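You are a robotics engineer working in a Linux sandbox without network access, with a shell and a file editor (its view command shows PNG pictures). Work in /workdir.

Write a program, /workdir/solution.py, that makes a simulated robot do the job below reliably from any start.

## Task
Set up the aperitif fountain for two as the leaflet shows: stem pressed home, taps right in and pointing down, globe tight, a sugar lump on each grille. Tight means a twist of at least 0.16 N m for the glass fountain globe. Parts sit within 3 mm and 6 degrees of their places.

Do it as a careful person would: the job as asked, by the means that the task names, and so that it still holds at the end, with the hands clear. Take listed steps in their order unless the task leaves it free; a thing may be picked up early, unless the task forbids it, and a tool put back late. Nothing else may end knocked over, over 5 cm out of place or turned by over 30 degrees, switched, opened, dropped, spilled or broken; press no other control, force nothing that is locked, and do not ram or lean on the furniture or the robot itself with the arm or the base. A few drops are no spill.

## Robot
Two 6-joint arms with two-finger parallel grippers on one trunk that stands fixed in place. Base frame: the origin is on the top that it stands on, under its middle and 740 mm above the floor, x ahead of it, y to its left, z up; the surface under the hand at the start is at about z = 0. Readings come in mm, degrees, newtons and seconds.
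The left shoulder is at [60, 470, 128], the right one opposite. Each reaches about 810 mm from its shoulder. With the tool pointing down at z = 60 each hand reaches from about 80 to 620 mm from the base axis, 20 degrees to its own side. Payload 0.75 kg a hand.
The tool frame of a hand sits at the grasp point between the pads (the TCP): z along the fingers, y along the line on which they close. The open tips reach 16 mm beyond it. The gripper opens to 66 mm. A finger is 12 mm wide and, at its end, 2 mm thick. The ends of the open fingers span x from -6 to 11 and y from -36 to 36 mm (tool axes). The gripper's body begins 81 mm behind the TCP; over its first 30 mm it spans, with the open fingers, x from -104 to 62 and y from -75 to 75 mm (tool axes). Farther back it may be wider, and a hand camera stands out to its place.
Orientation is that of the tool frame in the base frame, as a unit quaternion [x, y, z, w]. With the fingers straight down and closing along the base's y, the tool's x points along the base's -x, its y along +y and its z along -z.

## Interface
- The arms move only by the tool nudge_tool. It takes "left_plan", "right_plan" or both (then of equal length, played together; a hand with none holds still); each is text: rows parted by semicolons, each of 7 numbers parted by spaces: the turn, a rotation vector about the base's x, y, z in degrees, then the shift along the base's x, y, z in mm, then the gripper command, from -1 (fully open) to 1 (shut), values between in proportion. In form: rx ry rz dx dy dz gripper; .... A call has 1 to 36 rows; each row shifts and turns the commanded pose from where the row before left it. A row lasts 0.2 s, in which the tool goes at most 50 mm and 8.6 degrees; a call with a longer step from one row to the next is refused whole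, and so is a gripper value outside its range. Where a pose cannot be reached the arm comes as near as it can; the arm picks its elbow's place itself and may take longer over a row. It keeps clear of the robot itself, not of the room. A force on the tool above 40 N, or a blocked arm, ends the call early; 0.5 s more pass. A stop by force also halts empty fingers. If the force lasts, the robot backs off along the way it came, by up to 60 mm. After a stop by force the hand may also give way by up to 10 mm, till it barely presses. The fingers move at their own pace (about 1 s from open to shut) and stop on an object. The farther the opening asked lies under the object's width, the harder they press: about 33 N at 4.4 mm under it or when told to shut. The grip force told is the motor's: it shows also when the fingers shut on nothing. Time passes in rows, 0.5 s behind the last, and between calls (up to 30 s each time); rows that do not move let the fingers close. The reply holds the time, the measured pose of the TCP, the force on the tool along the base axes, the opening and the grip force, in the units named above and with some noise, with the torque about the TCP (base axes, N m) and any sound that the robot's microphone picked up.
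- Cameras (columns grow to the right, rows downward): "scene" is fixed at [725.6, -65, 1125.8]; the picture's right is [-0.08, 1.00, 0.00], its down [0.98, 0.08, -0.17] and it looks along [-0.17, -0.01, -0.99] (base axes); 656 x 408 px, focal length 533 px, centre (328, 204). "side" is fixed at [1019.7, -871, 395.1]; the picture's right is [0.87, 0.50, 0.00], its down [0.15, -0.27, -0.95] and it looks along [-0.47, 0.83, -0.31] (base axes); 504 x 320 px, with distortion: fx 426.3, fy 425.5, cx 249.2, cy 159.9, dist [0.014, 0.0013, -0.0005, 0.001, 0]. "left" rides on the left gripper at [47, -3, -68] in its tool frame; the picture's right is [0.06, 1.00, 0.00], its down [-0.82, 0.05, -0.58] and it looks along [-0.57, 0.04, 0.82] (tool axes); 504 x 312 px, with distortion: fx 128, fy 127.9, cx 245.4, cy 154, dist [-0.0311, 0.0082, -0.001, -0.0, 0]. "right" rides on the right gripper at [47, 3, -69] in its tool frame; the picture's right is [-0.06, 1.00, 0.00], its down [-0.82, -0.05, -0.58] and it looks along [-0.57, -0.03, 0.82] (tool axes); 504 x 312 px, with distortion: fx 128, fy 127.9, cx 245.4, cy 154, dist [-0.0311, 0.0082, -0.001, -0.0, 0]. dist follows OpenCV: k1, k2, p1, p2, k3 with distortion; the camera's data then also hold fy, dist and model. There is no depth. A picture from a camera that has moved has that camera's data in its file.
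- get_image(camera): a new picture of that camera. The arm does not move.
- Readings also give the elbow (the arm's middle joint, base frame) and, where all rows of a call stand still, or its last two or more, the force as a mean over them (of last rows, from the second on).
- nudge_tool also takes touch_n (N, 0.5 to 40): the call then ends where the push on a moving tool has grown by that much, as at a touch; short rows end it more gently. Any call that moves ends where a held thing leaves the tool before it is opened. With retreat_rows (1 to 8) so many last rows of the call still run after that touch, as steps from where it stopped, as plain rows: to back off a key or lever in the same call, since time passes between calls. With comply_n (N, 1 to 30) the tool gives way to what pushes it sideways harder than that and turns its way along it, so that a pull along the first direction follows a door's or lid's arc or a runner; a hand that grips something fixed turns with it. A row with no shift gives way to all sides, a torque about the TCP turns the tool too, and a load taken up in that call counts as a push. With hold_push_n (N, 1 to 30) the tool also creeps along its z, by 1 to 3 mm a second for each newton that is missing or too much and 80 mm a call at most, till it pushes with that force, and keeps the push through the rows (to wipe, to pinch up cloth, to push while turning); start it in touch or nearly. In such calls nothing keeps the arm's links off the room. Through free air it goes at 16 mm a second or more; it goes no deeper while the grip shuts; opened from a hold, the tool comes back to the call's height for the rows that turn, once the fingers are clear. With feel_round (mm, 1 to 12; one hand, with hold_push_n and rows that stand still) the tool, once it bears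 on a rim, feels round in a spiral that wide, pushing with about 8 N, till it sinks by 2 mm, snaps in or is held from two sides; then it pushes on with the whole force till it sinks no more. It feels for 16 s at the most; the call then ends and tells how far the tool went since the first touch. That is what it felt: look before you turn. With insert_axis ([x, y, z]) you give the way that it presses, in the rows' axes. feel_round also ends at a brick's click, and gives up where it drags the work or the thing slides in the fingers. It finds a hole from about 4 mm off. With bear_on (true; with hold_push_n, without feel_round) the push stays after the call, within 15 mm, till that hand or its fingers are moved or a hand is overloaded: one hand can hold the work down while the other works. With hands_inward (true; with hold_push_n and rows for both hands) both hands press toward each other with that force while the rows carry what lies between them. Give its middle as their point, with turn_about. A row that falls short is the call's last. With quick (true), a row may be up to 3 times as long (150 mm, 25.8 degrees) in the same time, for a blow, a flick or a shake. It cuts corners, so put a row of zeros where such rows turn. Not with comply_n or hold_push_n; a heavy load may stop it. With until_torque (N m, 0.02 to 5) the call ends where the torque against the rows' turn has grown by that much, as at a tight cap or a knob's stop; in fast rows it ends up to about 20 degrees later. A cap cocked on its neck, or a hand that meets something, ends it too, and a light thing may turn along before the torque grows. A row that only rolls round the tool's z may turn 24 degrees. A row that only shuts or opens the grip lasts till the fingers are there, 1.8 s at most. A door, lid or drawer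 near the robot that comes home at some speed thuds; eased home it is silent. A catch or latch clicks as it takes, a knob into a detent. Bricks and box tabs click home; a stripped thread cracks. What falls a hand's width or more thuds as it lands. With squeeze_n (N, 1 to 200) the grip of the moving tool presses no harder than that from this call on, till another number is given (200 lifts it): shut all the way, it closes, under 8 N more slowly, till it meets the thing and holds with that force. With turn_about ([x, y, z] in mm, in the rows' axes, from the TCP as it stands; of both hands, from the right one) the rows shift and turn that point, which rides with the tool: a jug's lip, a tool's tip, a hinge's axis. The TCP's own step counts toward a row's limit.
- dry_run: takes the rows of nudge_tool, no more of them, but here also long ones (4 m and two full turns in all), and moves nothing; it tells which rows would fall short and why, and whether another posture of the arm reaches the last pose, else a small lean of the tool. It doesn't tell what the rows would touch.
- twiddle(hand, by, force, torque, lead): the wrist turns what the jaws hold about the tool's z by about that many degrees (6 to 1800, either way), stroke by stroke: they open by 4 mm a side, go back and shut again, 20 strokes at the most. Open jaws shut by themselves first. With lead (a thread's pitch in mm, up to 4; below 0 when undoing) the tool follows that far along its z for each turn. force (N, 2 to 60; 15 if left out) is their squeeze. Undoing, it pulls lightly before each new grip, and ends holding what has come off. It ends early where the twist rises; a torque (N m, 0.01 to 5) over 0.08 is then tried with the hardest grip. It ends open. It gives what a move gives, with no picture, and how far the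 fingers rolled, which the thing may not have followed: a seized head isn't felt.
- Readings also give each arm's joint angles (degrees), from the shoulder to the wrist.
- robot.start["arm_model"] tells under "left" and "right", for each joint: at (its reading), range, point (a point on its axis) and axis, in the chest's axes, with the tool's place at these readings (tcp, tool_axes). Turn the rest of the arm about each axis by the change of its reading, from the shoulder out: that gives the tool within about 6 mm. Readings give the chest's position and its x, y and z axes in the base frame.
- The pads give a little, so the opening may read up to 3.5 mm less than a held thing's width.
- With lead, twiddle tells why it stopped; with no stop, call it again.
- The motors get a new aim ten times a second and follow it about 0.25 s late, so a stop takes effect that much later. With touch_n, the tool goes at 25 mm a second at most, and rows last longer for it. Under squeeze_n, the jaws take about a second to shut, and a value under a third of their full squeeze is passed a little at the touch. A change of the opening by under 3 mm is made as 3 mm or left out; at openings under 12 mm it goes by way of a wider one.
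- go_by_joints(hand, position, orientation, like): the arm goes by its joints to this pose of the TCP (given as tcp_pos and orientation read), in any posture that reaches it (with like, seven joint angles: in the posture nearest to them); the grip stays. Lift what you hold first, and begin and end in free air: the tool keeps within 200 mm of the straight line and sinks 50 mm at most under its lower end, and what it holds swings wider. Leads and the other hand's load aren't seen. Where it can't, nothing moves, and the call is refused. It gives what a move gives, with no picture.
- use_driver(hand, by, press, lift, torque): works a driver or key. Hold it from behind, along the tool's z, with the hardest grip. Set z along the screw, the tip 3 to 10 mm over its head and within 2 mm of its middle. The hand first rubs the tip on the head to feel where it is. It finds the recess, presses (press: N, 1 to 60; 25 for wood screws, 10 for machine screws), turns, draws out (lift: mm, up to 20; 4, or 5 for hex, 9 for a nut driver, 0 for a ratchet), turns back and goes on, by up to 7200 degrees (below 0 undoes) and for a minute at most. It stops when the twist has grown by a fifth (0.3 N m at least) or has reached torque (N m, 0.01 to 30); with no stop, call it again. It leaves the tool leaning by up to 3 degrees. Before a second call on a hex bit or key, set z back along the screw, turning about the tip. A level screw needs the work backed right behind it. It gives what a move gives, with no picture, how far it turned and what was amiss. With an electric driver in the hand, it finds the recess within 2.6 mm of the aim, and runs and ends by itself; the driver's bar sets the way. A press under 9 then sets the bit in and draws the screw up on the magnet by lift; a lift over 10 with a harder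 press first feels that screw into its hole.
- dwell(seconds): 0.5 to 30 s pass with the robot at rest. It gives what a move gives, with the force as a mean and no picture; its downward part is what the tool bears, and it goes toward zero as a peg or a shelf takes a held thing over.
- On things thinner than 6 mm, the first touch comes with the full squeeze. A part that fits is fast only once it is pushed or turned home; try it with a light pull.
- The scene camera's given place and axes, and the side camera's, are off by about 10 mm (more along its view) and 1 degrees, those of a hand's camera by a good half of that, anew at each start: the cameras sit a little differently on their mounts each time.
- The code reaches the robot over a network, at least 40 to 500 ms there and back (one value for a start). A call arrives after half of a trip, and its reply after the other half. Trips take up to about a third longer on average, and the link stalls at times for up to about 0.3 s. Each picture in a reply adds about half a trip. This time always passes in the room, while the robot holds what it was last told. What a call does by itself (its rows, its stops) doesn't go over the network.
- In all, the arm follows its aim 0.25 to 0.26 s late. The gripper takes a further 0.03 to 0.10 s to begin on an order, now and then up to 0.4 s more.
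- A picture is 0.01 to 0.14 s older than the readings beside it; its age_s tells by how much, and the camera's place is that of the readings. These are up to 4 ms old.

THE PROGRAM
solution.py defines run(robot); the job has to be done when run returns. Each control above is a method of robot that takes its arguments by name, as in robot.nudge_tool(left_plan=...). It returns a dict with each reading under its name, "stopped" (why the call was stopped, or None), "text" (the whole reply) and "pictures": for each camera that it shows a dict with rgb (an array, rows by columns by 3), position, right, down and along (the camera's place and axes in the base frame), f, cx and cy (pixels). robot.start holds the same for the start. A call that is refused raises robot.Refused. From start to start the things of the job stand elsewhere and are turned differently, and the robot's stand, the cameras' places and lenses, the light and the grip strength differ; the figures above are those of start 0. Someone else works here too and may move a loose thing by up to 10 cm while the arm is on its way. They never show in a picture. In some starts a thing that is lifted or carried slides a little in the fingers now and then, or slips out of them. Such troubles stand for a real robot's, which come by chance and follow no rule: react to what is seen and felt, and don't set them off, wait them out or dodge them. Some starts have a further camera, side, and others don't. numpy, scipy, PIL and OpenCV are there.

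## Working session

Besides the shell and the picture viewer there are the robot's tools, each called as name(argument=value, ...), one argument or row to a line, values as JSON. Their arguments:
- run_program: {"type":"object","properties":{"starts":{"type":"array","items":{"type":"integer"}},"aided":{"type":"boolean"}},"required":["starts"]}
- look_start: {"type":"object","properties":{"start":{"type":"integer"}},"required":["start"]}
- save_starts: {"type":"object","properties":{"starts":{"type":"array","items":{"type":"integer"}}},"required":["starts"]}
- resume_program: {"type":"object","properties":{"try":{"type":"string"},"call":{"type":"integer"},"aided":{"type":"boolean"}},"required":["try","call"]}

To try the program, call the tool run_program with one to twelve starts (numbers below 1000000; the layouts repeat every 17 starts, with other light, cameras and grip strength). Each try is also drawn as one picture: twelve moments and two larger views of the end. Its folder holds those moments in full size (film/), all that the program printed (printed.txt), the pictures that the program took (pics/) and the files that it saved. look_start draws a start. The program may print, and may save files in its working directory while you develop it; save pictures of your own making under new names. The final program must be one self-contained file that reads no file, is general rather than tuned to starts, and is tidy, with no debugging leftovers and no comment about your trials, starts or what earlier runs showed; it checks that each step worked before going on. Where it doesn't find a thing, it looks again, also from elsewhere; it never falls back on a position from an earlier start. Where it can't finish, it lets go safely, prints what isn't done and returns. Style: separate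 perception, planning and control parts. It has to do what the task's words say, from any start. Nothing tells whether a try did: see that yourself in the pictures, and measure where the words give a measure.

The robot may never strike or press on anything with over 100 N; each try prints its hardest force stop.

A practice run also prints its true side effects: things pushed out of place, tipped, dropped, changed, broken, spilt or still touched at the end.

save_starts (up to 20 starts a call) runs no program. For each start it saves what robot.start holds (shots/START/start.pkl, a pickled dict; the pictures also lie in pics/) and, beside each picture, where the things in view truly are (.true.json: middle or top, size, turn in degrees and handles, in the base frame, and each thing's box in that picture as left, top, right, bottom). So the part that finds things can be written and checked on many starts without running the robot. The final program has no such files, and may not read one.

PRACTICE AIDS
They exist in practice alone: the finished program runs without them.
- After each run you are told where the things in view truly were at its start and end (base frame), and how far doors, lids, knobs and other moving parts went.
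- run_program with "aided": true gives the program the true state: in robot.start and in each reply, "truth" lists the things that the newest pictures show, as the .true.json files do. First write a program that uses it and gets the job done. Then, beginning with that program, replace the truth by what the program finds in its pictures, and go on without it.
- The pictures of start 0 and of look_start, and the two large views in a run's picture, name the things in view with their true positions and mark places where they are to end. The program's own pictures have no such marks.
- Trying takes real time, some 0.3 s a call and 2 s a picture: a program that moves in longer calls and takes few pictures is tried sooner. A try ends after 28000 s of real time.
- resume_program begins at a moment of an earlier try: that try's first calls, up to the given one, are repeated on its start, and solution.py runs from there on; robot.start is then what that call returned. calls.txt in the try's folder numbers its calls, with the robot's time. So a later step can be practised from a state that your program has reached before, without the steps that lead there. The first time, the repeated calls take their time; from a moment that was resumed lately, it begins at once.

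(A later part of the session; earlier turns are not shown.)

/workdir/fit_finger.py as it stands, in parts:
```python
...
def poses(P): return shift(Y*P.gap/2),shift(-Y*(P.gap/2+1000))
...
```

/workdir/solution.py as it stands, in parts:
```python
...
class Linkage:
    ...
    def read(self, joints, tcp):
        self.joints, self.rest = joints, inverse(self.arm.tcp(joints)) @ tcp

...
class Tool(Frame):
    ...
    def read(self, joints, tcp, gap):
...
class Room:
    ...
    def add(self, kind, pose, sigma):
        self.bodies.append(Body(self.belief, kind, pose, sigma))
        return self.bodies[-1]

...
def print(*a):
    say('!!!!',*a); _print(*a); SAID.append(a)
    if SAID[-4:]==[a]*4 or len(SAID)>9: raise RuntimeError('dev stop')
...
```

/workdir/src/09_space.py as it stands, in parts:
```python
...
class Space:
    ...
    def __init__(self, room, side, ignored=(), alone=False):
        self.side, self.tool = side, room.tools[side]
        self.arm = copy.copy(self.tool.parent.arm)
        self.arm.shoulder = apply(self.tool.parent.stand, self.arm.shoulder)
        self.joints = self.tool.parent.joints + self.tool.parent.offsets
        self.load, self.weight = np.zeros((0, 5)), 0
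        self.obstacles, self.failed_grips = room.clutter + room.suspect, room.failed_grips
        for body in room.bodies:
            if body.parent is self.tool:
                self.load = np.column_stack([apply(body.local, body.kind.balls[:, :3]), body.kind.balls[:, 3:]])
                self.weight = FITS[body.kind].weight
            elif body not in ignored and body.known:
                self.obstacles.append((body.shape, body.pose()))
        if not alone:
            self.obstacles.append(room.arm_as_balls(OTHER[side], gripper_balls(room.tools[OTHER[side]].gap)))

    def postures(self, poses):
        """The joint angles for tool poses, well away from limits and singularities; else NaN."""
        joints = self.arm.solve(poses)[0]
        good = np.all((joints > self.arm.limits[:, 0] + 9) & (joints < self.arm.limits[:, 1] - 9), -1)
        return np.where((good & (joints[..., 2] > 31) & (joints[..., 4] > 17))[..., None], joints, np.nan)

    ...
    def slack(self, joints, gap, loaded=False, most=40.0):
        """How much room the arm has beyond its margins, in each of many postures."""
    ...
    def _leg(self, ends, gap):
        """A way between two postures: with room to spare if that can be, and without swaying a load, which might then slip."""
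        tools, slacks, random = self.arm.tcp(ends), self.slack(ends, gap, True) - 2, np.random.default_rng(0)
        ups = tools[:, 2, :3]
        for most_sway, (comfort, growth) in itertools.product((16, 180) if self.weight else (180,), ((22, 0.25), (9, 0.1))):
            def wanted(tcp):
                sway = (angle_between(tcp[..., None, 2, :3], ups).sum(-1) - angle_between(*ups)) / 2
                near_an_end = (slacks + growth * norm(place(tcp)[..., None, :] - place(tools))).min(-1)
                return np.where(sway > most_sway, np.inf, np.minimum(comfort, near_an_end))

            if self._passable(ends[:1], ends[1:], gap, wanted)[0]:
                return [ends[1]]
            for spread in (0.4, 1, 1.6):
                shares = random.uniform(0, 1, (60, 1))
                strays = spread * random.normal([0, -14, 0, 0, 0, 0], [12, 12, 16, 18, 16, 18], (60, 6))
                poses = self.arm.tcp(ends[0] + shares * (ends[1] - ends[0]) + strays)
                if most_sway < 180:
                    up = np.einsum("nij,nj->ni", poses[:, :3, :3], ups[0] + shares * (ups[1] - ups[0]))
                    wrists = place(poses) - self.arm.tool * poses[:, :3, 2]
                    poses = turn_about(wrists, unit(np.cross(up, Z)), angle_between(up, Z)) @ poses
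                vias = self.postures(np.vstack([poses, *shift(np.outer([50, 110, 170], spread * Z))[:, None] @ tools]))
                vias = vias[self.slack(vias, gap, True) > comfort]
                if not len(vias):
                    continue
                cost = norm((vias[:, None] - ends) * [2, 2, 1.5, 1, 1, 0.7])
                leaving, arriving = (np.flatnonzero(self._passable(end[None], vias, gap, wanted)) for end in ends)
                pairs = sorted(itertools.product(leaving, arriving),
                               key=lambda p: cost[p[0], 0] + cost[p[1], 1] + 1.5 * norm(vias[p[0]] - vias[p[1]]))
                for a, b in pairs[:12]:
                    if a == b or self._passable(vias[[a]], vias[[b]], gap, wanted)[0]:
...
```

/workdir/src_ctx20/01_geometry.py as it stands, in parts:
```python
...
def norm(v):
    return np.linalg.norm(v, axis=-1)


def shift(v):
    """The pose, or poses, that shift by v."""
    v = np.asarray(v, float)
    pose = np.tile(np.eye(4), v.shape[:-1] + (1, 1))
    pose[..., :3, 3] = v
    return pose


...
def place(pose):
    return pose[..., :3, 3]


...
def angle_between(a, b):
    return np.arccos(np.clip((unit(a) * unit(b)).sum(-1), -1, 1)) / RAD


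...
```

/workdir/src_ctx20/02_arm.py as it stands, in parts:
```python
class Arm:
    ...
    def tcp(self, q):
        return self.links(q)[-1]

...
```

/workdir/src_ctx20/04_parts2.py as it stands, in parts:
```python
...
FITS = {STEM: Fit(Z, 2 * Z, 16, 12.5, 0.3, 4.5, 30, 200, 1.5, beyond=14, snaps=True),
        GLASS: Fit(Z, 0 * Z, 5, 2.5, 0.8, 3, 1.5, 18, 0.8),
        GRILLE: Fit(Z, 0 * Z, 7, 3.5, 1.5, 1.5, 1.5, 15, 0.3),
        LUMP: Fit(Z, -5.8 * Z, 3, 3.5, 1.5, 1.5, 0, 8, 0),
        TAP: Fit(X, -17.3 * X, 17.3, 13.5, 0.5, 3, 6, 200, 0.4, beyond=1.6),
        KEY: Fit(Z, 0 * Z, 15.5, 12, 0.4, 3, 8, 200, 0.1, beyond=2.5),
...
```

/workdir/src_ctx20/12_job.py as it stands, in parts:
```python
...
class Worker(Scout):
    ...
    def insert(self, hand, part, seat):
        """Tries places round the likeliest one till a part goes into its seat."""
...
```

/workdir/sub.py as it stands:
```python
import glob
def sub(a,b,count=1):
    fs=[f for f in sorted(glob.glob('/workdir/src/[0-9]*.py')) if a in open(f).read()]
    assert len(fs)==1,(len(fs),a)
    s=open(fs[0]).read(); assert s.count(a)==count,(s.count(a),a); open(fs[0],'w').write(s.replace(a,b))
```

```bash
cd /workdir && export OMP_NUM_THREADS=1 && grep -n "45 \* Z" src/*.py && python3 - <<'EOF'
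import sys; sys.path.insert(0,'.')
from sub import sub
sub('''        self.load, self.weight = np.zeros((0, 5)), 0
''','''        self.load, self.weight, self.fragile = np.zeros((0, 5)), 0, False
''')
sub('''                self.weight = FITS[body.kind].weight
''','''                self.weight, self.fragile = FITS[body.kind].weight, body.shape.glassy
''')
sub('''        """A way between two postures: with room to spare if that can be, and without swaying a load, which might then slip."""
        tools, slacks, random = self.arm.tcp(ends), self.slack(ends, gap, True) - 2, np.random.default_rng(0)
        ups = tools[:, 2, :3]
        for most_sway, (comfort, growth) in itertools.product((16, 180) if self.weight else (180,), ((22, 0.25), (9, 0.1))):
            def wanted(tcp):
                sway = (angle_between(tcp[..., None, 2, :3], ups).sum(-1) - angle_between(*ups)) / 2
                near_an_end = (slacks + growth * norm(place(tcp)[..., None, :] - place(tools))).min(-1)
                return np.where(sway > most_sway, np.inf, np.minimum(comfort, near_an_end))
''','''        """A way between two postures. If that can be, it has room to spare, does not sway a load, and keeps glass low."""
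        tools, slacks, random = self.arm.tcp(ends), self.slack(ends, gap, True) - 2, np.random.default_rng(0)
        ups, top = tools[:, 2, :3], tools[:, 2, 3].max()
        manners = [(16, top + rise, 16, 0.2) for rise in (12, 32, 55) if self.fragile]
        manners += [(sway, np.inf, *room) for sway in ((16, 180) if self.weight else (180,)) for room in ((22, 0.25), (9, 0.1))]
        for most_sway, ceiling, comfort, growth in manners:
            def wanted(tcp):
                sway = (angle_between(tcp[..., None, 2, :3], ups).sum(-1) - angle_between(*ups)) / 2
                near_an_end = (slacks + growth * norm(place(tcp)[..., None, :] - place(tools))).min(-1)
                return np.where((sway > most_sway) | (tcp[..., 2, 3] > ceiling), np.inf, np.minimum(comfort, near_an_end))
''')
sub('''                vias = self.postures(np.vstack([poses, *shift(np.outer([50, 110, 170], spread * Z))[:, None] @ tools]))
''','''                poses = np.vstack([poses, *shift(np.outer([50, 110, 170], spread * Z))[:, None] @ tools])
                poses[:, 2, 3] = np.minimum(poses[:, 2, 3], ceiling - 6)
                vias = self.postures(poses)
''')
EOF
(python3 mock2.py "range(0,9)" > m2a.txt 2>&1 &) ; timeout 500 python3 mock2.py "range(9,16)" > m2b.txt 2>&1; sleep 35; cat m2a.txt m2b.txt | grep -v "Not done" | cut -c1-200
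```

```text
src/10_grasp.py:116:def plan_either(room, part, goal, way, lift=45 * Z, limit=np.inf, loose=True):
src/10_grasp.py:190:    first, last = ends(part.pose(), 45 * Z, True), ends(seat.pose(), approach(seat), False)
src/10_grasp.py:196:        costs[hopeful] += np.minimum(leg(last, rests[hopeful], 45 * Z, True), 30 + 10 * (ups is not kind.rests))
0 [(57, 37, 56)] pli:r0.2 ste:l2.0D ste:l3.3 gla:r0.0 62 16s
1 [(53, 32, 44), (55, 34, 48)] pli:r0.1 ste:l0.4 gla:r0.0 gla:l0.0 66 19s
2 [(59, 36, 66), (56, 37, 55)] pli:l0.2 ste:l0.4 gla:r0.0 gla:l0.0 65 31s
3 [(58, 38, 69), (58, 37, 56)] pli:l0.1 ste:l1.8 gla:l0.0 gla:r0.0 64 18s
4 [(53, 32, 44), (59, 36, 71)] pli:r0.1 ste:l0.6 gla:l0.0 gla:r0.0 65 21s
5 [(53, 32, 44), (54, 35, 64)] pli:l2.6 ste:l1.3 gla:l0.0 gla:r0.0 66 21s
6 [(56, 32, 44), (57, 33, 54)] pli:l0.3 ste:l0.1 gla:l0.0 gla:r0.0 65 17s
7 [(59, 34, 47)] pli:r0.3 ste:l0.5D ste:l0.2 gla:l0.0 62 21s
8 [(53, 32, 45), (59, 39, 66)] pli:l0.3 ste:l0.9 gla:l0.0 gla:r0.0 64 22s
9 [(59, 38, 67), (57, 35, 56)] pli:r0.1 ste:l2.4 gla:r0.0 gla:l0.0 66 27s
10 [(59, 38, 67), (59, 37, 63)] pli:l0.2 ste:l2.9 gla:r0.0 gla:l0.0 65 31s
11 [(59, 34, 46), (79, 52, 60)] pli:r0.2 ste:l0.5 gla:r0.0 gla:l0.4D 61 31s
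12 [(58, 38, 73)] pli:r0.2 ste:l1.9D ste:l1.8 gla:l0.0 62 23s
13 [(53, 31, 47)] pli:r0.1 ste:l1.6D ste:l2.5 gla:r0.0 60 24s
14 [(58, 35, 63), (58, 37, 66)] pli:r0.3 ste:l1.3 gla:r0.0 gla:l0.0 65 33s
15 [(58, 35, 49), (59, 36, 64)] ste:l3.6 gla:l0.0 gla:r0.0 gri:r0.6 72 13s
```

```bash
cd /workdir && export OMP_NUM_THREADS=1 && cat build.sh && ./build.sh && wc -l solution.py && head -40 solution.py && python3 -c "import solution" && (python3 -m pyflakes solution.py 2>&1 | head) ; grep -n -E "print\(|truth|open\(|pickle|TODO|debug|start [0-9]|run [0-9]" solution.py; awk 'length>150' solution.py | wc -l
python3 - <<'EOF'
import ast,re,collections
src=open('/workdir/solution.py').read(); t=ast.parse(src)
names=set()
for n in ast.walk(t):
    if isinstance(n,(ast.FunctionDef,ast.ClassDef)): names.add(n.name)
    if isinstance(n,ast.Assign):
        for x in ast.walk(n):
            if isinstance(x,ast.Name) and isinstance(x.ctx,ast.Store): names.add(x.id)
            if isinstance(x,ast.Attribute) and isinstance(x.ctx,ast.Store): names.add(x.attr)
    if isinstance(n,ast.AnnAssign) and isinstance(n.target,ast.Name): names.add(n.target.id)
    if isinstance(n,(ast.Import,ast.ImportFrom)):
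        for a in n.names: names.add((a.asname or a.name).split('.')[0])
c=collections.Counter(re.findall(r'\w+',src))
print('used once:',[n for n in names if c[n]<2])
EOF
```

```text
#!/bin/bash
# ./build.sh [dev files...] -> solution.py
cd /workdir; cat $(ls src/[0-9][0-9]_*.py | LC_ALL=C sort) "$@" > solution.py; python3 -m py_compile solution.py && wc -l solution.py
2963 solution.py
2963 solution.py
"""Sets up the aperitif fountain in the order of its leaflet.

Stem, glasses, grilles, sugar lumps, taps, keys and globe are put on the plinth one after the
other. The file has four parts:

  models      the arms, the grippers and the parts, as geometry
  perception  finds the parts and keeps track of them and of the hands' true places
  planning    chooses grips, postures and paths that reach and that touch nothing
  control     moves the soft arms exactly, and does and checks the steps of the job

Lengths are in mm, angles in degrees unless a name says otherwise, poses are 4 x 4 matrices.
"""
import contextlib
import copy
import dataclasses
import functools
import itertools

import cv2
import numpy as np
from scipy.spatial import ConvexHull
from scipy.spatial.distance import cdist
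from scipy.spatial.transform import Rotation

# ======================================================================================
# Models
# ======================================================================================

X, Y, Z = np.eye(3)
RAD = np.pi / 180


def unit(v):
    v = np.asarray(v, float)
    return v / np.maximum(np.linalg.norm(v, axis=-1, keepdims=True), 1e-12)


def norm(v):
    return np.linalg.norm(v, axis=-1)

python3.13: No module named pyflakes
2952:                print(f"Trouble: {trouble}.")
2959:        print("Not done: " + ", ".join(undone) + "." if undone else "The fountain is set up.")
0
used once: ['__getitem__']
```

```bash
cd /workdir && cat endchk.py; ls runs | tail -5
```

```text
import pickle,glob,sys,numpy as np
def wrap(a,p=180): return (a+p/2)%p-p/2
for run in sorted(sum([glob.glob('runs/%s_start*'%r) for r in sys.argv[1:]],[])):
    try: L=pickle.load(open(run+'/log.pkl','rb'))
    except Exception: continue
    last={}
    for n,name,k,r in L:
        if name=='get_image' and 'truth' in r:
            th=r['truth'] if isinstance(r['truth'],list) else r['truth']['things']
            names={t['name'] for t in th}
            p=[t for t in th if t['name'].endswith('plinth') and 'size' in t]
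            if not p: continue
            p=p[0]; a=np.radians(p['yaw']); R=np.array([[np.cos(a),np.sin(a)],[-np.sin(a),np.cos(a)]])
            for t in th:
                if 'size' in t and not t['name'].startswith('board') and not t['name'].endswith('plinth'):
                    xy=R@(np.array(t['centre'][:2])-p['centre'][:2])
                    last[t['name'].split()[-1],int(xy[0]>0) if t['name'].split()[-1] not in('stem','globe') else 0,abs(abs(xy[0])-55)<30 and abs(xy[1])<10 or np.hypot(*xy)<10]=(xy,t['centre'][2],wrap(t['yaw']-p['yaw']),t['tilt'],n)
    out=[]
    for kind,x0,z0 in (('stem',0,104),('glass',70,61),('grille',70,103),('lump',70,110),('tap',42,159),('key',70,176),('globe',0,228)):
        for (k,s,ok),(xy,z,yaw,tilt,n) in sorted(last.items()):
            if k==kind and ok:
                d=np.array([abs(xy[0])-x0,xy[1],z-z0]); e=np.linalg.norm(d); y=yaw if kind in('stem','lump','tap','key') else 0
                out.append('%s %.1f/%d/%d%s'%(kind[:2] if kind!='globe' else 'GB',e,y,tilt,'!' if e>2.7 or abs(y)>4 or tilt>4 else ''))
    print(run[5:].replace('_start','.'),' '.join(out))
049_start166
049_start167
049_start168
049_start169
049_start170
```

```bash
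cd /workdir && cp solution.py solution_final1.py && cp -r src src_final1
```

```text
(no output)
```

run_program(
  starts=[301,302,303,304,305,306,307,308,309,310,311,312],
  aided=false,
)

```text
start 301: the program ran to its end; ended at 2211 s after 945 calls; force stops 0; side effects: none; picture: runs/050_start301/film.png
truly, at the start (base frame, mm): marble fountain plinth middle [499.0, -32.0, 19.0], turned -175.0 degrees; aperitif glass middle [627.0, -194.0, 49.0], turned -14.0 degrees; sugar grille middle [623.0, -322.0, 16.0], turned 89.0 degrees; sugar lump middle [639.0, -411.0, 14.0], turned -80.0 degrees; brass fountain tap middle [517.0, -240.0, 18.0], turned -11.0 degrees; black tap key middle [458.0, -419.0, 23.0], turned 175.0 degrees; aperitif glass middle [465.0, 358.0, 49.0], turned -2.0 degrees; sugar grille middle [655.0, 286.0, 16.0], turned 174.0 degrees; sugar lump middle [626.0, 367.0, 14.0], turned 86.0 degrees; brass fountain tap middle [530.0, 172.0, 17.0], turned 63.0 degrees; black tap key middle [604.0, 455.0, 15.0], turned -119.0 degrees; fountain stem middle [409.0, 263.0, 20.0], turned 140.0 degrees; glass fountain globe middle [356.0, -319.0, 52.0], turned -6.0 degrees; aperitif fountain leaflet middle [177.0, 62.0, 133.0], turned 85.0 degrees; board with fountain globe middle [528.0, -321.0, 15.0], turned 89.0 degrees
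truly, at the end (base frame, mm): marble fountain plinth middle [437.0, -55.0, 19.0], turned 155.0 degrees; aperitif glass middle [502.0, -84.0, 61.0], turned 79.0 degrees; sugar grille middle [501.0, -85.0, 103.0], turned 126.0 degrees; sugar lump middle [501.0, -85.0, 110.0], turned 155.0 degrees; brass fountain tap middle [476.0, -72.0, 159.0], turned -25.0 degrees; black tap key middle [501.0, -84.0, 176.0], turned -24.0 degrees; aperitif glass middle [374.0, -25.0, 61.0], turned -59.0 degrees; sugar grille middle [374.0, -24.0, 103.0], turned 134.0 degrees; sugar lump middle [374.0, -26.0, 110.0], turned 155.0 degrees; brass fountain tap middle [399.0, -37.0, 159.0], turned 155.0 degrees; black tap key middle [374.0, -24.0, 176.0], turned 155.0 degrees; fountain stem middle [437.0, -55.0, 104.0], turned -25.0 degrees; glass fountain globe middle [437.0, -53.0, 228.0], turned 123.0 degrees; striped t-shirt middle [326.0, -576.0, 31.0], its own corners (two of the hem, then the upper outer ends) [[292.0, -548.0, 2.0], [350.0, -559.0, 1.0], [412.0, -544.0, 1.0], [278.0, -613.0, 1.0]], the middle of its top edge [391.0, -595.0, 19.0], 20% lying open; board with fountain globe middle [528.0, -321.0, 15.0], turned 89.0 degrees; board with fountain stem middle [526.0, 288.0, 15.0], turned 86.0 degrees
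The fountain is set up.

start 302: the program ran to its end; ended at 2115 s after 1054 calls; force stops 0; side effects: none; picture: runs/050_start302/film.png
truly, at the start (base frame, mm): marble fountain plinth middle [510.0, -16.0, 19.0], turned -20.0 degrees; aperitif glass middle [609.0, -187.0, 49.0], turned 37.0 degrees; sugar grille middle [580.0, -386.0, 16.0], turned 88.0 degrees; sugar lump middle [579.0, -456.0, 13.0], turned -102.0 degrees; brass fountain tap middle [515.0, -300.0, 28.0], turned -88.0 degrees; black tap key middle [512.0, -180.0, 23.0], turned 101.0 degrees; aperitif glass middle [514.0, 201.0, 49.0], turned 10.0 degrees; sugar grille middle [645.0, 339.0, 13.0], turned -164.0 degrees; sugar lump middle [585.0, 464.0, 12.0], turned -32.0 degrees; brass fountain tap middle [567.0, 397.0, 18.0], turned -160.0 degrees; black tap key middle [478.0, 388.0, 23.0], turned -63.0 degrees; fountain stem middle [401.0, 262.0, 20.0], turned 125.0 degrees; glass fountain globe middle [410.0, -265.0, 60.0], turned 64.0 degrees; aperitif fountain leaflet middle [184.0, 106.0, 133.0], turned 91.0 degrees; board with fountain stem middle [506.0, 295.0, 15.0], turned 101.0 degrees; board with fountain globe middle [490.0, -309.0, 15.0], turned 92.0 degrees
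truly, at the end (base frame, mm): marble fountain plinth middle [453.0, -18.0, 19.0], turned -51.0 degrees; aperitif glass middle [497.0, -72.0, 61.0], turned 119.0 degrees; sugar grille middle [497.0, -71.0, 103.0], turned 127.0 degrees; sugar lump middle [495.0, -73.0, 110.0], turned 129.0 degrees; brass fountain tap middle [480.0, -50.0, 159.0], turned -51.0 degrees; black tap key middle [498.0, -73.0, 176.0], turned 132.0 degrees; aperitif glass middle [409.0, 37.0, 61.0], turned -23.0 degrees; sugar grille middle [410.0, 36.0, 103.0], turned 75.0 degrees; sugar lump middle [408.0, 36.0, 110.0], turned -51.0 degrees; brass fountain tap middle [425.0, 15.0, 159.0], turned 129.0 degrees; black tap key middle [408.0, 37.0, 176.0], turned 132.0 degrees; fountain stem middle [453.0, -18.0, 104.0], turned -49.0 degrees; glass fountain globe middle [451.0, -18.0, 228.0], turned 168.0 degrees; striped t-shirt middle [326.0, -576.0, 31.0], its own corners (two of the hem, then the upper outer ends) [[292.0, -548.0, 2.0], [350.0, -559.0, 1.0], [412.0, -544.0, 1.0], [278.0, -613.0, 1.0]], the middle of its top edge [391.0, -595.0, 19.0], 20% lying open; board with fountain globe middle [490.0, -309.0, 15.0], turned 92.0 degrees; board with fountain stem middle [506.0, 295.0, 15.0], turned 101.0 degrees
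The fountain is set up.

start 303: the program ran to its end; ended at 2250 s after 1043 calls; force stops 0; side effects: none; picture: runs/050_start303/film.png
truly, at the start (base frame, mm): marble fountain plinth middle [545.0, 4.0, 19.0], turned -135.0 degrees; aperitif glass middle [555.0, -186.0, 49.0], turned 76.0 degrees; sugar grille middle [658.0, -357.0, 14.0], turned 88.0 degrees; sugar lump middle [574.0, -441.0, 14.0], turned -130.0 degrees; brass fountain tap middle [538.0, -322.0, 24.0], turned 99.0 degrees; black tap key middle [633.0, -437.0, 23.0], turned -8.0 degrees; aperitif glass middle [549.0, 213.0, 49.0], turned 33.0 degrees; sugar grille middle [609.0, 299.0, 16.0], turned -66.0 degrees; sugar lump middle [617.0, 447.0, 14.0], turned 96.0 degrees; brass fountain tap middle [509.0, 306.0, 18.0], turned 167.0 degrees; black tap key middle [524.0, 385.0, 23.0], turned -52.0 degrees; fountain stem middle [391.0, 283.0, 23.0], turned -134.0 degrees; glass fountain globe middle [414.0, -226.0, 60.0], turned -42.0 degrees; aperitif fountain leaflet middle [184.0, 92.0, 133.0], turned 90.0 degrees; board with fountain stem middle [486.0, 329.0, 15.0], turned 87.0 degrees; board with fountain globe middle [519.0, -304.0, 15.0], turned 84.0 degrees
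truly, at the end (base frame, mm): marble fountain plinth middle [506.0, 23.0, 19.0], turned -105.0 degrees; aperitif glass middle [489.0, -44.0, 61.0], turned 93.0 degrees; sugar grille middle [489.0, -44.0, 103.0], turned 116.0 degrees; sugar lump middle [489.0, -44.0, 110.0], turned -106.0 degrees; brass fountain tap middle [495.0, -18.0, 159.0], turned -106.0 degrees; black tap key middle [487.0, -45.0, 176.0], turned -108.0 degrees; aperitif glass middle [525.0, 91.0, 61.0], turned -71.0 degrees; sugar grille middle [525.0, 90.0, 103.0], turned -176.0 degrees; sugar lump middle [525.0, 91.0, 110.0], turned 77.0 degrees; brass fountain tap middle [517.0, 64.0, 159.0], turned 74.0 degrees; black tap key middle [525.0, 91.0, 176.0], turned -104.0 degrees; fountain stem middle [506.0, 23.0, 104.0], turned 75.0 degrees; glass fountain globe middle [508.0, 22.0, 228.0], turned -30.0 degrees; striped t-shirt middle [326.0, -576.0, 31.0], its own corners (two of the hem, then the upper outer ends) [[292.0, -548.0, 2.0], [350.0, -559.0, 1.0], [412.0, -544.0, 1.0], [278.0, -613.0, 1.0]], the middle of its top edge [391.0, -595.0, 19.0], 20% lying open; board with fountain stem middle [486.0, 329.0, 15.0], turned 87.0 degrees; board with fountain globe middle [519.0, -304.0, 15.0], turned 84.0 degrees
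The fountain is set up.

start 304: the program ran to its end; ended at 1963 s after 1023 calls; force stops 0; side effects: none; picture: runs/050_start304/film.png
truly, at the start (base frame, mm): marble fountain plinth middle [472.0, -13.0, 19.0], turned 94.0 degrees; aperitif glass middle [603.0, -165.0, 49.0], turned -145.0 degrees; sugar grille middle [640.0, -300.0, 16.0], turned -87.0 degrees; sugar lump middle [588.0, -363.0, 14.0], turned -151.0 degrees; brass fountain tap middle [491.0, -190.0, 18.0], turned -137.0 degrees; black tap key middle [613.0, -408.0, 23.0], turned -122.0 degrees; aperitif glass middle [506.0, 313.0, 49.0], turned 174.0 degrees; sugar grille middle [605.0, 344.0, 16.0], turned 9.0 degrees; sugar lump middle [603.0, 459.0, 14.0], turned -114.0 degrees; brass fountain tap middle [459.0, 384.0, 18.0], turned -25.0 degrees; black tap key middle [652.0, 398.0, 23.0], turned -1.0 degrees; fountain stem middle [422.0, 212.0, 20.0], turned 45.0 degrees; glass fountain globe middle [447.0, -303.0, 60.0], turned 90.0 degrees; aperitif fountain leaflet middle [189.0, -91.0, 133.0], turned 84.0 degrees; board with fountain globe middle [512.0, -305.0, 15.0], turned 90.0 degrees; board with fountain stem middle [532.0, 327.0, 15.0], turned 90.0 degrees
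truly, at the end (base frame, mm): marble fountain plinth middle [466.0, -15.0, 19.0], turned 91.0 degrees; aperitif glass middle [467.0, -84.0, 61.0], turned -51.0 degrees; sugar grille middle [467.0, -84.0, 103.0], turned -29.0 degrees; sugar lump middle [466.0, -85.0, 110.0], turned -89.0 degrees; brass fountain tap middle [466.0, -57.0, 159.0], turned -90.0 degrees; black tap key middle [465.0, -86.0, 176.0], turned -92.0 degrees; aperitif glass middle [466.0, 55.0, 61.0], turned 53.0 degrees; sugar grille middle [465.0, 55.0, 103.0], turned -43.0 degrees; sugar lump middle [465.0, 55.0, 110.0], turned 91.0 degrees; brass fountain tap middle [467.0, 27.0, 159.0], turned 90.0 degrees; black tap key middle [467.0, 56.0, 176.0], turned 90.0 degrees; fountain stem middle [466.0, -15.0, 104.0], turned 88.0 degrees; glass fountain globe middle [465.0, -15.0, 228.0], turned -180.0 degrees; striped t-shirt middle [326.0, -576.0, 31.0], its own corners (two of the hem, then the upper outer ends) [[292.0, -548.0, 2.0], [350.0, -559.0, 1.0], [412.0, -544.0, 1.0], [278.0, -613.0, 1.0]], the middle of its top edge [390.0, -595.0, 19.0], 20% lying open; board with fountain globe middle [512.0, -305.0, 15.0], turned 90.0 degrees; board with fountain stem middle [532.0, 327.0, 15.0], turned 90.0 degrees
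The fountain is set up.

start 305: the program ran to its end; ended at 2132 s after 1068 calls; force stops 0; side effects: none; picture: runs/050_start305/film.png
truly, at the start (base frame, mm): marble fountain plinth middle [534.0, -16.0, 19.0], turned -170.0 degrees; aperitif glass middle [640.0, -202.0, 49.0], turned -115.0 degrees; sugar grille middle [606.0, -333.0, 16.0], turned 98.0 degrees; sugar lump middle [640.0, -447.0, 12.0], turned -10.0 degrees; brass fountain tap middle [548.0, -245.0, 18.0], turned -21.0 degrees; black tap key middle [568.0, -484.0, 8.0], turned -158.0 degrees; aperitif glass middle [607.0, 469.0, 45.0], turned -115.0 degrees; sugar grille middle [655.0, 271.0, 16.0], turned 4.0 degrees; sugar lump middle [657.0, 377.0, 14.0], turned -64.0 degrees; brass fountain tap middle [523.0, 307.0, 18.0], turned 146.0 degrees; black tap key middle [470.0, 429.0, 23.0], turned -130.0 degrees; fountain stem middle [469.0, 161.0, 19.0], turned -117.0 degrees; glass fountain globe middle [437.0, -238.0, 60.0], turned 102.0 degrees; aperitif fountain leaflet middle [176.0, 93.0, 133.0], turned 92.0 degrees; striped t-shirt middle [326.0, -576.0, 31.0], its own corners (two of the hem, then the upper outer ends) [[292.0, -548.0, 2.0], [350.0, -559.0, 1.0], [412.0, -544.0, 1.0], [278.0, -613.0, 1.0]], the middle of its top edge [391.0, -595.0, 19.0], 20% lying open; board with fountain stem middle [528.0, 301.0, 15.0], turned 91.0 degrees
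truly, at the end (base frame, mm): marble fountain plinth middle [486.0, -18.0, 19.0], turned 121.0 degrees; aperitif glass middle [523.0, -78.0, 61.0], turned -41.0 degrees; sugar grille middle [523.0, -77.0, 103.0], turned 130.0 degrees; sugar lump middle [521.0, -78.0, 110.0], turned -60.0 degrees; brass fountain tap middle [508.0, -54.0, 159.0], turned -58.0 degrees; black tap key middle [523.0, -78.0, 176.0], turned -59.0 degrees; aperitif glass middle [451.0, 42.0, 61.0], turned -143.0 degrees; sugar grille middle [451.0, 42.0, 103.0], turned -26.0 degrees; sugar lump middle [449.0, 43.0, 110.0], turned -60.0 degrees; brass fountain tap middle [465.0, 18.0, 159.0], turned 121.0 degrees; black tap key middle [450.0, 43.0, 176.0], turned -59.0 degrees; fountain stem middle [486.0, -18.0, 104.0], turned -59.0 degrees; glass fountain globe middle [485.0, -19.0, 228.0], turned -151.0 degrees; striped t-shirt middle [326.0, -576.0, 31.0], its own corners (two of the hem, then the upper outer ends) [[292.0, -548.0, 2.0], [350.0, -559.0, 1.0], [412.0, -544.0, 1.0], [278.0, -613.0, 1.0]], the middle of its top edge [391.0, -595.0, 19.0], 20% lying open; board with fountain globe middle [505.0, -308.0, 15.0], turned 87.0 degrees; board with fountain stem middle [528.0, 301.0, 15.0], turned 91.0 degrees
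Trouble: the right hand cannot reach that far.
The fountain is set up.

start 306: the program ran to its end; ended at 1925 s after 1015 calls; force stops 0; side effects: none; picture: runs/050_start306/film.png
truly, at the start (base frame, mm): marble fountain plinth middle [503.0, -35.0, 19.0], turned 3.0 degrees; aperitif glass middle [577.0, -513.0, 45.0], turned -8.0 degrees; sugar grille middle [628.0, -313.0, 16.0], turned 164.0 degrees; sugar lump middle [620.0, -410.0, 14.0], turned 123.0 degrees; brass fountain tap middle [546.0, -332.0, 28.0], turned -100.0 degrees; black tap key middle [439.0, -380.0, 23.0], turned -89.0 degrees; aperitif glass middle [520.0, 124.0, 49.0], turned 52.0 degrees; sugar grille middle [648.0, 263.0, 16.0], turned 133.0 degrees; sugar lump middle [617.0, 410.0, 10.0], turned 39.0 degrees; brass fountain tap middle [561.0, 256.0, 18.0], turned 51.0 degrees; black tap key middle [432.0, 319.0, 23.0], turned 96.0 degrees; fountain stem middle [457.0, 271.0, 23.0], turned 65.0 degrees; glass fountain globe middle [331.0, -225.0, 43.0], turned -145.0 degrees; aperitif fountain leaflet middle [185.0, 53.0, 133.0], turned 85.0 degrees; board with fountain stem middle [519.0, 253.0, 15.0], turned 88.0 degrees; board with fountain globe middle [520.0, -335.0, 15.0], turned 80.0 degrees
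truly, at the end (base frame, mm): marble fountain plinth middle [483.0, -32.0, 19.0], turned -56.0 degrees; aperitif glass middle [523.0, -90.0, 61.0], turned -5.0 degrees; sugar grille middle [522.0, -90.0, 103.0], turned -163.0 degrees; sugar lump middle [520.0, -91.0, 110.0], turned 124.0 degrees; brass fountain tap middle [507.0, -67.0, 159.0], turned -56.0 degrees; black tap key middle [523.0, -90.0, 176.0], turned -55.0 degrees; aperitif glass middle [445.0, 26.0, 61.0], turned 45.0 degrees; sugar grille middle [445.0, 26.0, 103.0], turned 93.0 degrees; sugar lump middle [443.0, 28.0, 110.0], turned -57.0 degrees; brass fountain tap middle [460.0, 3.0, 159.0], turned 125.0 degrees; black tap key middle [444.0, 27.0, 176.0], turned 121.0 degrees; fountain stem middle [483.0, -32.0, 104.0], turned -57.0 degrees; glass fountain globe middle [483.0, -30.0, 228.0], turned 122.0 degrees; striped t-shirt middle [326.0, -626.0, 31.0], its own corners (two of the hem, then the upper outer ends) [[292.0, -598.0, 2.0], [350.0, -609.0, 1.0], [412.0, -594.0, 1.0], [278.0, -663.0, 1.0]], the middle of its top edge [390.0, -645.0, 19.0], 20% lying open; board with fountain globe middle [520.0, -336.0, 15.0], turned 80.0 degrees; board with fountain stem middle [519.0, 253.0, 15.0], turned 88.0 degrees
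The fountain is set up.

start 307: the program ran to its end; ended at 2297 s after 965 calls; force stops 0; side effects: none; picture: runs/050_start307/film.png
truly, at the start (base frame, mm): marble fountain plinth middle [471.0, -81.0, 19.0], turned -163.0 degrees; aperitif glass middle [643.0, -234.0, 49.0], turned 56.0 degrees; sugar grille middle [653.0, -476.0, 16.0], turned 126.0 degrees; sugar lump middle [573.0, -494.0, 14.0], turned 40.0 degrees; brass fountain tap middle [545.0, -421.0, 18.0], turned -175.0 degrees; black tap key middle [409.0, -442.0, 23.0], turned -176.0 degrees; aperitif glass middle [662.0, 139.0, 46.0], turned -93.0 degrees; sugar grille middle [595.0, 297.0, 16.0], turned 170.0 degrees; sugar lump middle [634.0, 356.0, 14.0], turned -133.0 degrees; brass fountain tap middle [524.0, 248.0, 18.0], turned 93.0 degrees; black tap key middle [587.0, 366.0, 23.0], turned -85.0 degrees; fountain stem middle [402.0, 153.0, 20.0], turned -179.0 degrees; glass fountain globe middle [468.0, -272.0, 60.0], turned 168.0 degrees; aperitif fountain leaflet middle [184.0, -23.0, 133.0], turned 96.0 degrees; board with fountain globe middle [526.0, -360.0, 15.0], turned 91.0 degrees; board with fountain stem middle [524.0, 253.0, 15.0], turned 82.0 degrees
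truly, at the end (base frame, mm): marble fountain plinth middle [452.0, -63.0, 19.0], turned 153.0 degrees; aperitif glass middle [514.0, -95.0, 61.0], turned 152.0 degrees; sugar grille middle [514.0, -95.0, 103.0], turned 180.0 degrees; sugar lump middle [514.0, -94.0, 110.0], turned 153.0 degrees; brass fountain tap middle [490.0, -82.0, 159.0], turned -27.0 degrees; black tap key middle [515.0, -95.0, 176.0], turned -30.0 degrees; aperitif glass middle [390.0, -31.0, 61.0], turned -163.0 degrees; sugar grille middle [390.0, -31.0, 103.0], turned 25.0 degrees; sugar lump middle [390.0, -31.0, 110.0], turned 153.0 degrees; brass fountain tap middle [414.0, -44.0, 159.0], turned 155.0 degrees; black tap key middle [388.0, -32.0, 176.0], turned 154.0 degrees; fountain stem middle [452.0, -63.0, 104.0], turned -26.0 degrees; glass fountain globe middle [451.0, -64.0, 228.0], turned -121.0 degrees; striped t-shirt middle [326.0, -626.0, 31.0], its own corners (two of the hem, then the upper outer ends) [[292.0, -598.0, 2.0], [350.0, -609.0, 1.0], [412.0, -594.0, 1.0], [278.0, -663.0, 1.0]], the middle of its top edge [390.0, -645.0, 19.0], 20% lying open; board with fountain globe middle [526.0, -360.0, 15.0], turned 91.0 degrees; board with fountain stem middle [525.0, 253.0, 15.0], turned 82.0 degrees
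Trouble: the right hand cannot reach that far.
The fountain is set up.

start 308: the program ran to its end; ended at 2166 s after 1068 calls; force stops 0; side effects: none; picture: runs/050_start308/film.png
truly, at the start (base frame, mm): marble fountain plinth middle [533.0, -24.0, 19.0], turned -144.0 degrees; aperitif glass middle [542.0, -211.0, 49.0], turned 144.0 degrees; sugar grille middle [641.0, -307.0, 16.0], turned -99.0 degrees; sugar lump middle [580.0, -426.0, 14.0], turned 151.0 degrees; brass fountain tap middle [557.0, -352.0, 18.0], turned 135.0 degrees; black tap key middle [493.0, -433.0, 23.0], turned -171.0 degrees; aperitif glass middle [605.0, 466.0, 46.0], turned -137.0 degrees; sugar grille middle [605.0, 276.0, 16.0], turned 3.0 degrees; sugar lump middle [607.0, 390.0, 14.0], turned 90.0 degrees; brass fountain tap middle [462.0, 368.0, 18.0], turned -58.0 degrees; black tap key middle [660.0, 359.0, 15.0], turned 16.0 degrees; fountain stem middle [361.0, 328.0, 19.0], turned -93.0 degrees; glass fountain globe middle [412.0, -268.0, 60.0], turned 82.0 degrees; aperitif fountain leaflet middle [167.0, -105.0, 133.0], turned 88.0 degrees; board with fountain stem middle [512.0, 305.0, 15.0], turned 90.0 degrees; board with fountain globe middle [537.0, -311.0, 15.0], turned 90.0 degrees
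truly, at the end (base frame, mm): marble fountain plinth middle [510.0, -7.0, 19.0], turned -102.0 degrees; aperitif glass middle [495.0, -75.0, 61.0], turned 161.0 degrees; sugar grille middle [495.0, -76.0, 103.0], turned -69.0 degrees; sugar lump middle [495.0, -76.0, 110.0], turned -102.0 degrees; brass fountain tap middle [502.0, -49.0, 159.0], turned -102.0 degrees; black tap key middle [496.0, -76.0, 176.0], turned 77.0 degrees; aperitif glass middle [526.0, 60.0, 61.0], turned -145.0 degrees; sugar grille middle [525.0, 61.0, 103.0], turned -20.0 degrees; sugar lump middle [525.0, 63.0, 110.0], turned 78.0 degrees; brass fountain tap middle [520.0, 34.0, 159.0], turned 77.0 degrees; black tap key middle [526.0, 61.0, 176.0], turned 76.0 degrees; fountain stem middle [510.0, -7.0, 104.0], turned 78.0 degrees; glass fountain globe middle [511.0, -6.0, 228.0], turned 52.0 degrees; striped t-shirt middle [326.0, -576.0, 31.0], its own corners (two of the hem, then the upper outer ends) [[292.0, -548.0, 2.0], [350.0, -559.0, 1.0], [412.0, -544.0, 1.0], [278.0, -613.0, 1.0]], the middle of its top edge [390.0, -595.0, 19.0], 20% lying open; board with fountain stem middle [512.0, 305.0, 15.0], turned 90.0 degrees; board with fountain globe middle [537.0, -311.0, 15.0], turned 90.0 degrees
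Trouble: a thing slipped out of the fingers.
The fountain is set up.

start 309: the program ran to its end; ended at 2372 s after 1010 calls; force stops 0; side effects: none; picture: runs/050_start309/film.png
truly, at the start (base frame, mm): marble fountain plinth middle [447.0, 36.0, 19.0], turned -12.0 degrees; aperitif glass middle [512.0, -185.0, 49.0], turned 60.0 degrees; sugar grille middle [639.0, -171.0, 16.0], turned 79.0 degrees; sugar lump middle [595.0, -369.0, 14.0], turned 131.0 degrees; brass fountain tap middle [537.0, -297.0, 28.0], turned -90.0 degrees; black tap key middle [517.0, -478.0, 8.0], turned -10.0 degrees; aperitif glass middle [493.0, 183.0, 49.0], turned 4.0 degrees; sugar grille middle [617.0, 290.0, 16.0], turned 176.0 degrees; sugar lump middle [589.0, 454.0, 11.0], turned 140.0 degrees; brass fountain tap middle [484.0, 411.0, 18.0], turned -60.0 degrees; black tap key middle [577.0, 334.0, 16.0], turned 103.0 degrees; fountain stem middle [404.0, 315.0, 20.0], turned 100.0 degrees; glass fountain globe middle [391.0, -180.0, 60.0], turned 124.0 degrees; aperitif fountain leaflet middle [193.0, -31.0, 133.0], turned 91.0 degrees; board with fountain stem middle [514.0, 305.0, 15.0], turned 87.0 degrees; board with fountain globe middle [512.0, -305.0, 15.0], turned 90.0 degrees
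truly, at the end (base frame, mm): marble fountain plinth middle [427.0, 18.0, 19.0], turned -41.0 degrees; aperitif glass middle [479.0, -28.0, 61.0], turned 65.0 degrees; sugar grille middle [479.0, -29.0, 103.0], turned 106.0 degrees; sugar lump middle [480.0, -28.0, 110.0], turned 138.0 degrees; brass fountain tap middle [459.0, -10.0, 159.0], turned -42.0 degrees; black tap key middle [480.0, -28.0, 176.0], turned 142.0 degrees; aperitif glass middle [375.0, 65.0, 61.0], turned -11.0 degrees; sugar grille middle [375.0, 65.0, 103.0], turned 148.0 degrees; sugar lump middle [374.0, 66.0, 110.0], turned 137.0 degrees; brass fountain tap middle [396.0, 47.0, 159.0], turned 138.0 degrees; black tap key middle [375.0, 66.0, 176.0], turned -39.0 degrees; fountain stem middle [427.0, 18.0, 104.0], turned -41.0 degrees; glass fountain globe middle [426.0, 20.0, 228.0], turned 129.0 degrees; striped t-shirt middle [326.0, -576.0, 31.0], its own corners (two of the hem, then the upper outer ends) [[292.0, -548.0, 2.0], [350.0, -559.0, 1.0], [412.0, -544.0, 1.0], [278.0, -613.0, 1.0]], the middle of its top edge [391.0, -595.0, 19.0], 20% lying open; board with fountain globe middle [511.0, -305.0, 15.0], turned 90.0 degrees; board with fountain stem middle [514.0, 305.0, 15.0], turned 87.0 degrees
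Trouble: the fingers did not get hold of the key as planned.
Trouble: the fingers did not get hold of the key as planned.
The fountain is set up.

start 310: the program ran to its end; ended at 2008 s after 1002 calls; force stops 0; side effects: none; picture: runs/050_start310/film.png
truly, at the start (base frame, mm): marble fountain plinth middle [491.0, -7.0, 19.0], turned 20.0 degrees; aperitif glass middle [517.0, -180.0, 49.0], turned -59.0 degrees; sugar grille middle [625.0, -291.0, 16.0], turned 61.0 degrees; sugar lump middle [642.0, -360.0, 14.0], turned 40.0 degrees; brass fountain tap middle [508.0, -281.0, 18.0], turned -109.0 degrees; black tap key middle [383.0, -359.0, 23.0], turned -83.0 degrees; aperitif glass middle [545.0, 195.0, 49.0], turned -132.0 degrees; sugar grille middle [657.0, 278.0, 16.0], turned 90.0 degrees; sugar lump middle [635.0, 421.0, 14.0], turned -34.0 degrees; brass fountain tap middle [510.0, 326.0, 24.0], turned 168.0 degrees; black tap key middle [472.0, 402.0, 23.0], turned 79.0 degrees; fountain stem middle [411.0, 326.0, 19.0], turned -109.0 degrees; glass fountain globe middle [272.0, -266.0, 46.0], turned -100.0 degrees; aperitif fountain leaflet middle [165.0, 37.0, 133.0], turned 90.0 degrees; board with fountain stem middle [524.0, 300.0, 15.0], turned 89.0 degrees; board with fountain globe middle [513.0, -293.0, 15.0], turned 88.0 degrees
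truly, at the end (base frame, mm): marble fountain plinth middle [470.0, 13.0, 19.0], turned 64.0 degrees; aperitif glass middle [440.0, -50.0, 61.0], turned -57.0 degrees; sugar grille middle [440.0, -49.0, 103.0], turned -9.0 degrees; sugar lump middle [441.0, -49.0, 110.0], turned 64.0 degrees; brass fountain tap middle [451.0, -25.0, 159.0], turned -116.0 degrees; black tap key middle [439.0, -51.0, 176.0], turned 62.0 degrees; aperitif glass middle [499.0, 75.0, 61.0], turned 116.0 degrees; sugar grille middle [499.0, 76.0, 103.0], turned 59.0 degrees; sugar lump middle [498.0, 76.0, 110.0], turned -116.0 degrees; brass fountain tap middle [488.0, 50.0, 159.0], turned 64.0 degrees; black tap key middle [501.0, 75.0, 176.0], turned -117.0 degrees; fountain stem middle [470.0, 13.0, 104.0], turned 64.0 degrees; glass fountain globe middle [468.0, 13.0, 228.0], turned 166.0 degrees; striped t-shirt middle [326.0, -576.0, 31.0], its own corners (two of the hem, then the upper outer ends) [[292.0, -548.0, 2.0], [350.0, -559.0, 1.0], [412.0, -544.0, 1.0], [278.0, -613.0, 1.0]], the middle of its top edge [390.0, -595.0, 19.0], 20% lying open; board with fountain globe middle [513.0, -293.0, 15.0], turned 88.0 degrees; board with fountain stem middle [524.0, 300.0, 15.0], turned 89.0 degrees
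The fountain is set up.

start 311: the program ran to its end; ended at 2493 s after 1068 calls; force stops 0; side effects: none; picture: runs/050_start311/film.png
truly, at the start (base frame, mm): marble fountain plinth middle [534.0, 84.0, 19.0], turned 16.0 degrees; aperitif glass middle [356.0, -52.0, 45.0], turned 99.0 degrees; sugar grille middle [643.0, -242.0, 16.0], turned 15.0 degrees; sugar lump middle [596.0, -333.0, 14.0], turned -88.0 degrees; brass fountain tap middle [486.0, -288.0, 18.0], turned -45.0 degrees; black tap key middle [483.0, -144.0, 23.0], turned -129.0 degrees; aperitif glass middle [610.0, 265.0, 49.0], turned -18.0 degrees; sugar grille middle [655.0, 358.0, 14.0], turned -77.0 degrees; sugar lump middle [586.0, 424.0, 14.0], turned -42.0 degrees; brass fountain tap middle [518.0, 377.0, 18.0], turned -112.0 degrees; black tap key middle [396.0, 252.0, 15.0], turned -7.0 degrees; fountain stem middle [374.0, 320.0, 19.0], turned -123.0 degrees; glass fountain globe middle [278.0, -172.0, 44.0], turned 52.0 degrees; aperitif fountain leaflet middle [178.0, 139.0, 133.0], turned 89.0 degrees; board with fountain globe middle [514.0, -199.0, 15.0], turned 92.0 degrees; board with fountain stem middle [512.0, 405.0, 15.0], turned 90.0 degrees
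truly, at the end (base frame, mm): marble fountain plinth middle [416.0, 109.0, 19.0], turned 29.0 degrees; aperitif glass middle [355.0, 75.0, 61.0], turned 26.0 degrees; sugar grille middle [355.0, 75.0, 103.0], turned 76.0 degrees; sugar lump middle [355.0, 76.0, 110.0], turned -150.0 degrees; brass fountain tap middle [379.0, 89.0, 159.0], turned -152.0 degrees; black tap key middle [354.0, 76.0, 176.0], turned 30.0 degrees; aperitif glass middle [477.0, 143.0, 61.0], turned -47.0 degrees; sugar grille middle [477.0, 144.0, 103.0], turned -162.0 degrees; sugar lump middle [477.0, 144.0, 110.0], turned -151.0 degrees; brass fountain tap middle [453.0, 131.0, 159.0], turned 31.0 degrees; black tap key middle [478.0, 146.0, 176.0], turned 34.0 degrees; fountain stem middle [416.0, 109.0, 104.0], turned 29.0 degrees; glass fountain globe middle [416.0, 111.0, 228.0], turned 83.0 degrees; striped t-shirt middle [326.0, -476.0, 31.0], its own corners (two of the hem, then the upper outer ends) [[292.0, -448.0, 2.0], [350.0, -459.0, 1.0], [412.0, -444.0, 1.0], [278.0, -513.0, 1.0]], the middle of its top edge [391.0, -495.0, 19.0], 20% lying open; board with fountain stem middle [512.0, 405.0, 15.0], turned 90.0 degrees; aperitif fountain leaflet middle [178.0, 139.0, 133.0], turned 89.0 degrees
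The fountain is set up.

start 312: the program ran to its end; ended at 2073 s after 1018 calls; force stops 0; side effects: none; picture: runs/050_start312/film.png
truly, at the start (base frame, mm): marble fountain plinth middle [546.0, 56.0, 19.0], turned 6.0 degrees; aperitif glass middle [599.0, -79.0, 49.0], turned 176.0 degrees; sugar grille middle [603.0, -251.0, 16.0], turned 53.0 degrees; sugar lump middle [608.0, -339.0, 14.0], turned 14.0 degrees; brass fountain tap middle [492.0, -205.0, 18.0], turned -44.0 degrees; black tap key middle [505.0, -285.0, 23.0], turned -143.0 degrees; aperitif glass middle [603.0, 259.0, 46.0], turned 69.0 degrees; sugar grille middle [621.0, 448.0, 16.0], turned -24.0 degrees; sugar lump middle [604.0, 527.0, 14.0], turned 116.0 degrees; brass fountain tap middle [503.0, 395.0, 18.0], turned 45.0 degrees; black tap key middle [441.0, 488.0, 23.0], turned -16.0 degrees; fountain stem middle [377.0, 409.0, 19.0], turned -129.0 degrees; glass fountain globe middle [315.0, -177.0, 44.0], turned 114.0 degrees; aperitif fountain leaflet middle [186.0, -1.0, 133.0], turned 89.0 degrees; board with fountain globe middle [512.0, -205.0, 15.0], turned 90.0 degrees; striped t-shirt middle [326.0, -476.0, 31.0], its own corners (two of the hem, then the upper outer ends) [[292.0, -448.0, 2.0], [350.0, -459.0, 1.0], [412.0, -444.0, 1.0], [278.0, -513.0, 1.0]], the middle of its top edge [390.0, -495.0, 19.0], 20% lying open
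truly, at the end (base frame, mm): marble fountain plinth middle [450.0, 77.0, 19.0], turned 19.0 degrees; aperitif glass middle [383.0, 54.0, 61.0], turned -160.0 degrees; sugar grille middle [384.0, 55.0, 103.0], turned 97.0 degrees; sugar lump middle [383.0, 54.0, 110.0], turned 19.0 degrees; brass fountain tap middle [410.0, 63.0, 159.0], turned -160.0 degrees; black tap key middle [383.0, 53.0, 176.0], turned -163.0 degrees; aperitif glass middle [515.0, 100.0, 61.0], turned 45.0 degrees; sugar grille middle [515.0, 100.0, 103.0], turned -51.0 degrees; sugar lump middle [514.0, 100.0, 110.0], turned 22.0 degrees; brass fountain tap middle [489.0, 91.0, 159.0], turned 19.0 degrees; black tap key middle [516.0, 100.0, 176.0], turned 20.0 degrees; fountain stem middle [450.0, 77.0, 104.0], turned 19.0 degrees; glass fountain globe middle [451.0, 78.0, 228.0], turned 46.0 degrees; striped t-shirt middle [326.0, -476.0, 31.0], its own corners (two of the hem, then the upper outer ends) [[292.0, -448.0, 2.0], [350.0, -459.0, 1.0], [412.0, -444.0, 1.0], [278.0, -513.0, 1.0]], the middle of its top edge [390.0, -495.0, 19.0], 20% lying open; board with fountain stem middle [510.0, 428.0, 15.0], turned 86.0 degrees; board with fountain globe middle [512.0, -205.0, 15.0], turned 90.0 degrees
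The fountain is set up.
```

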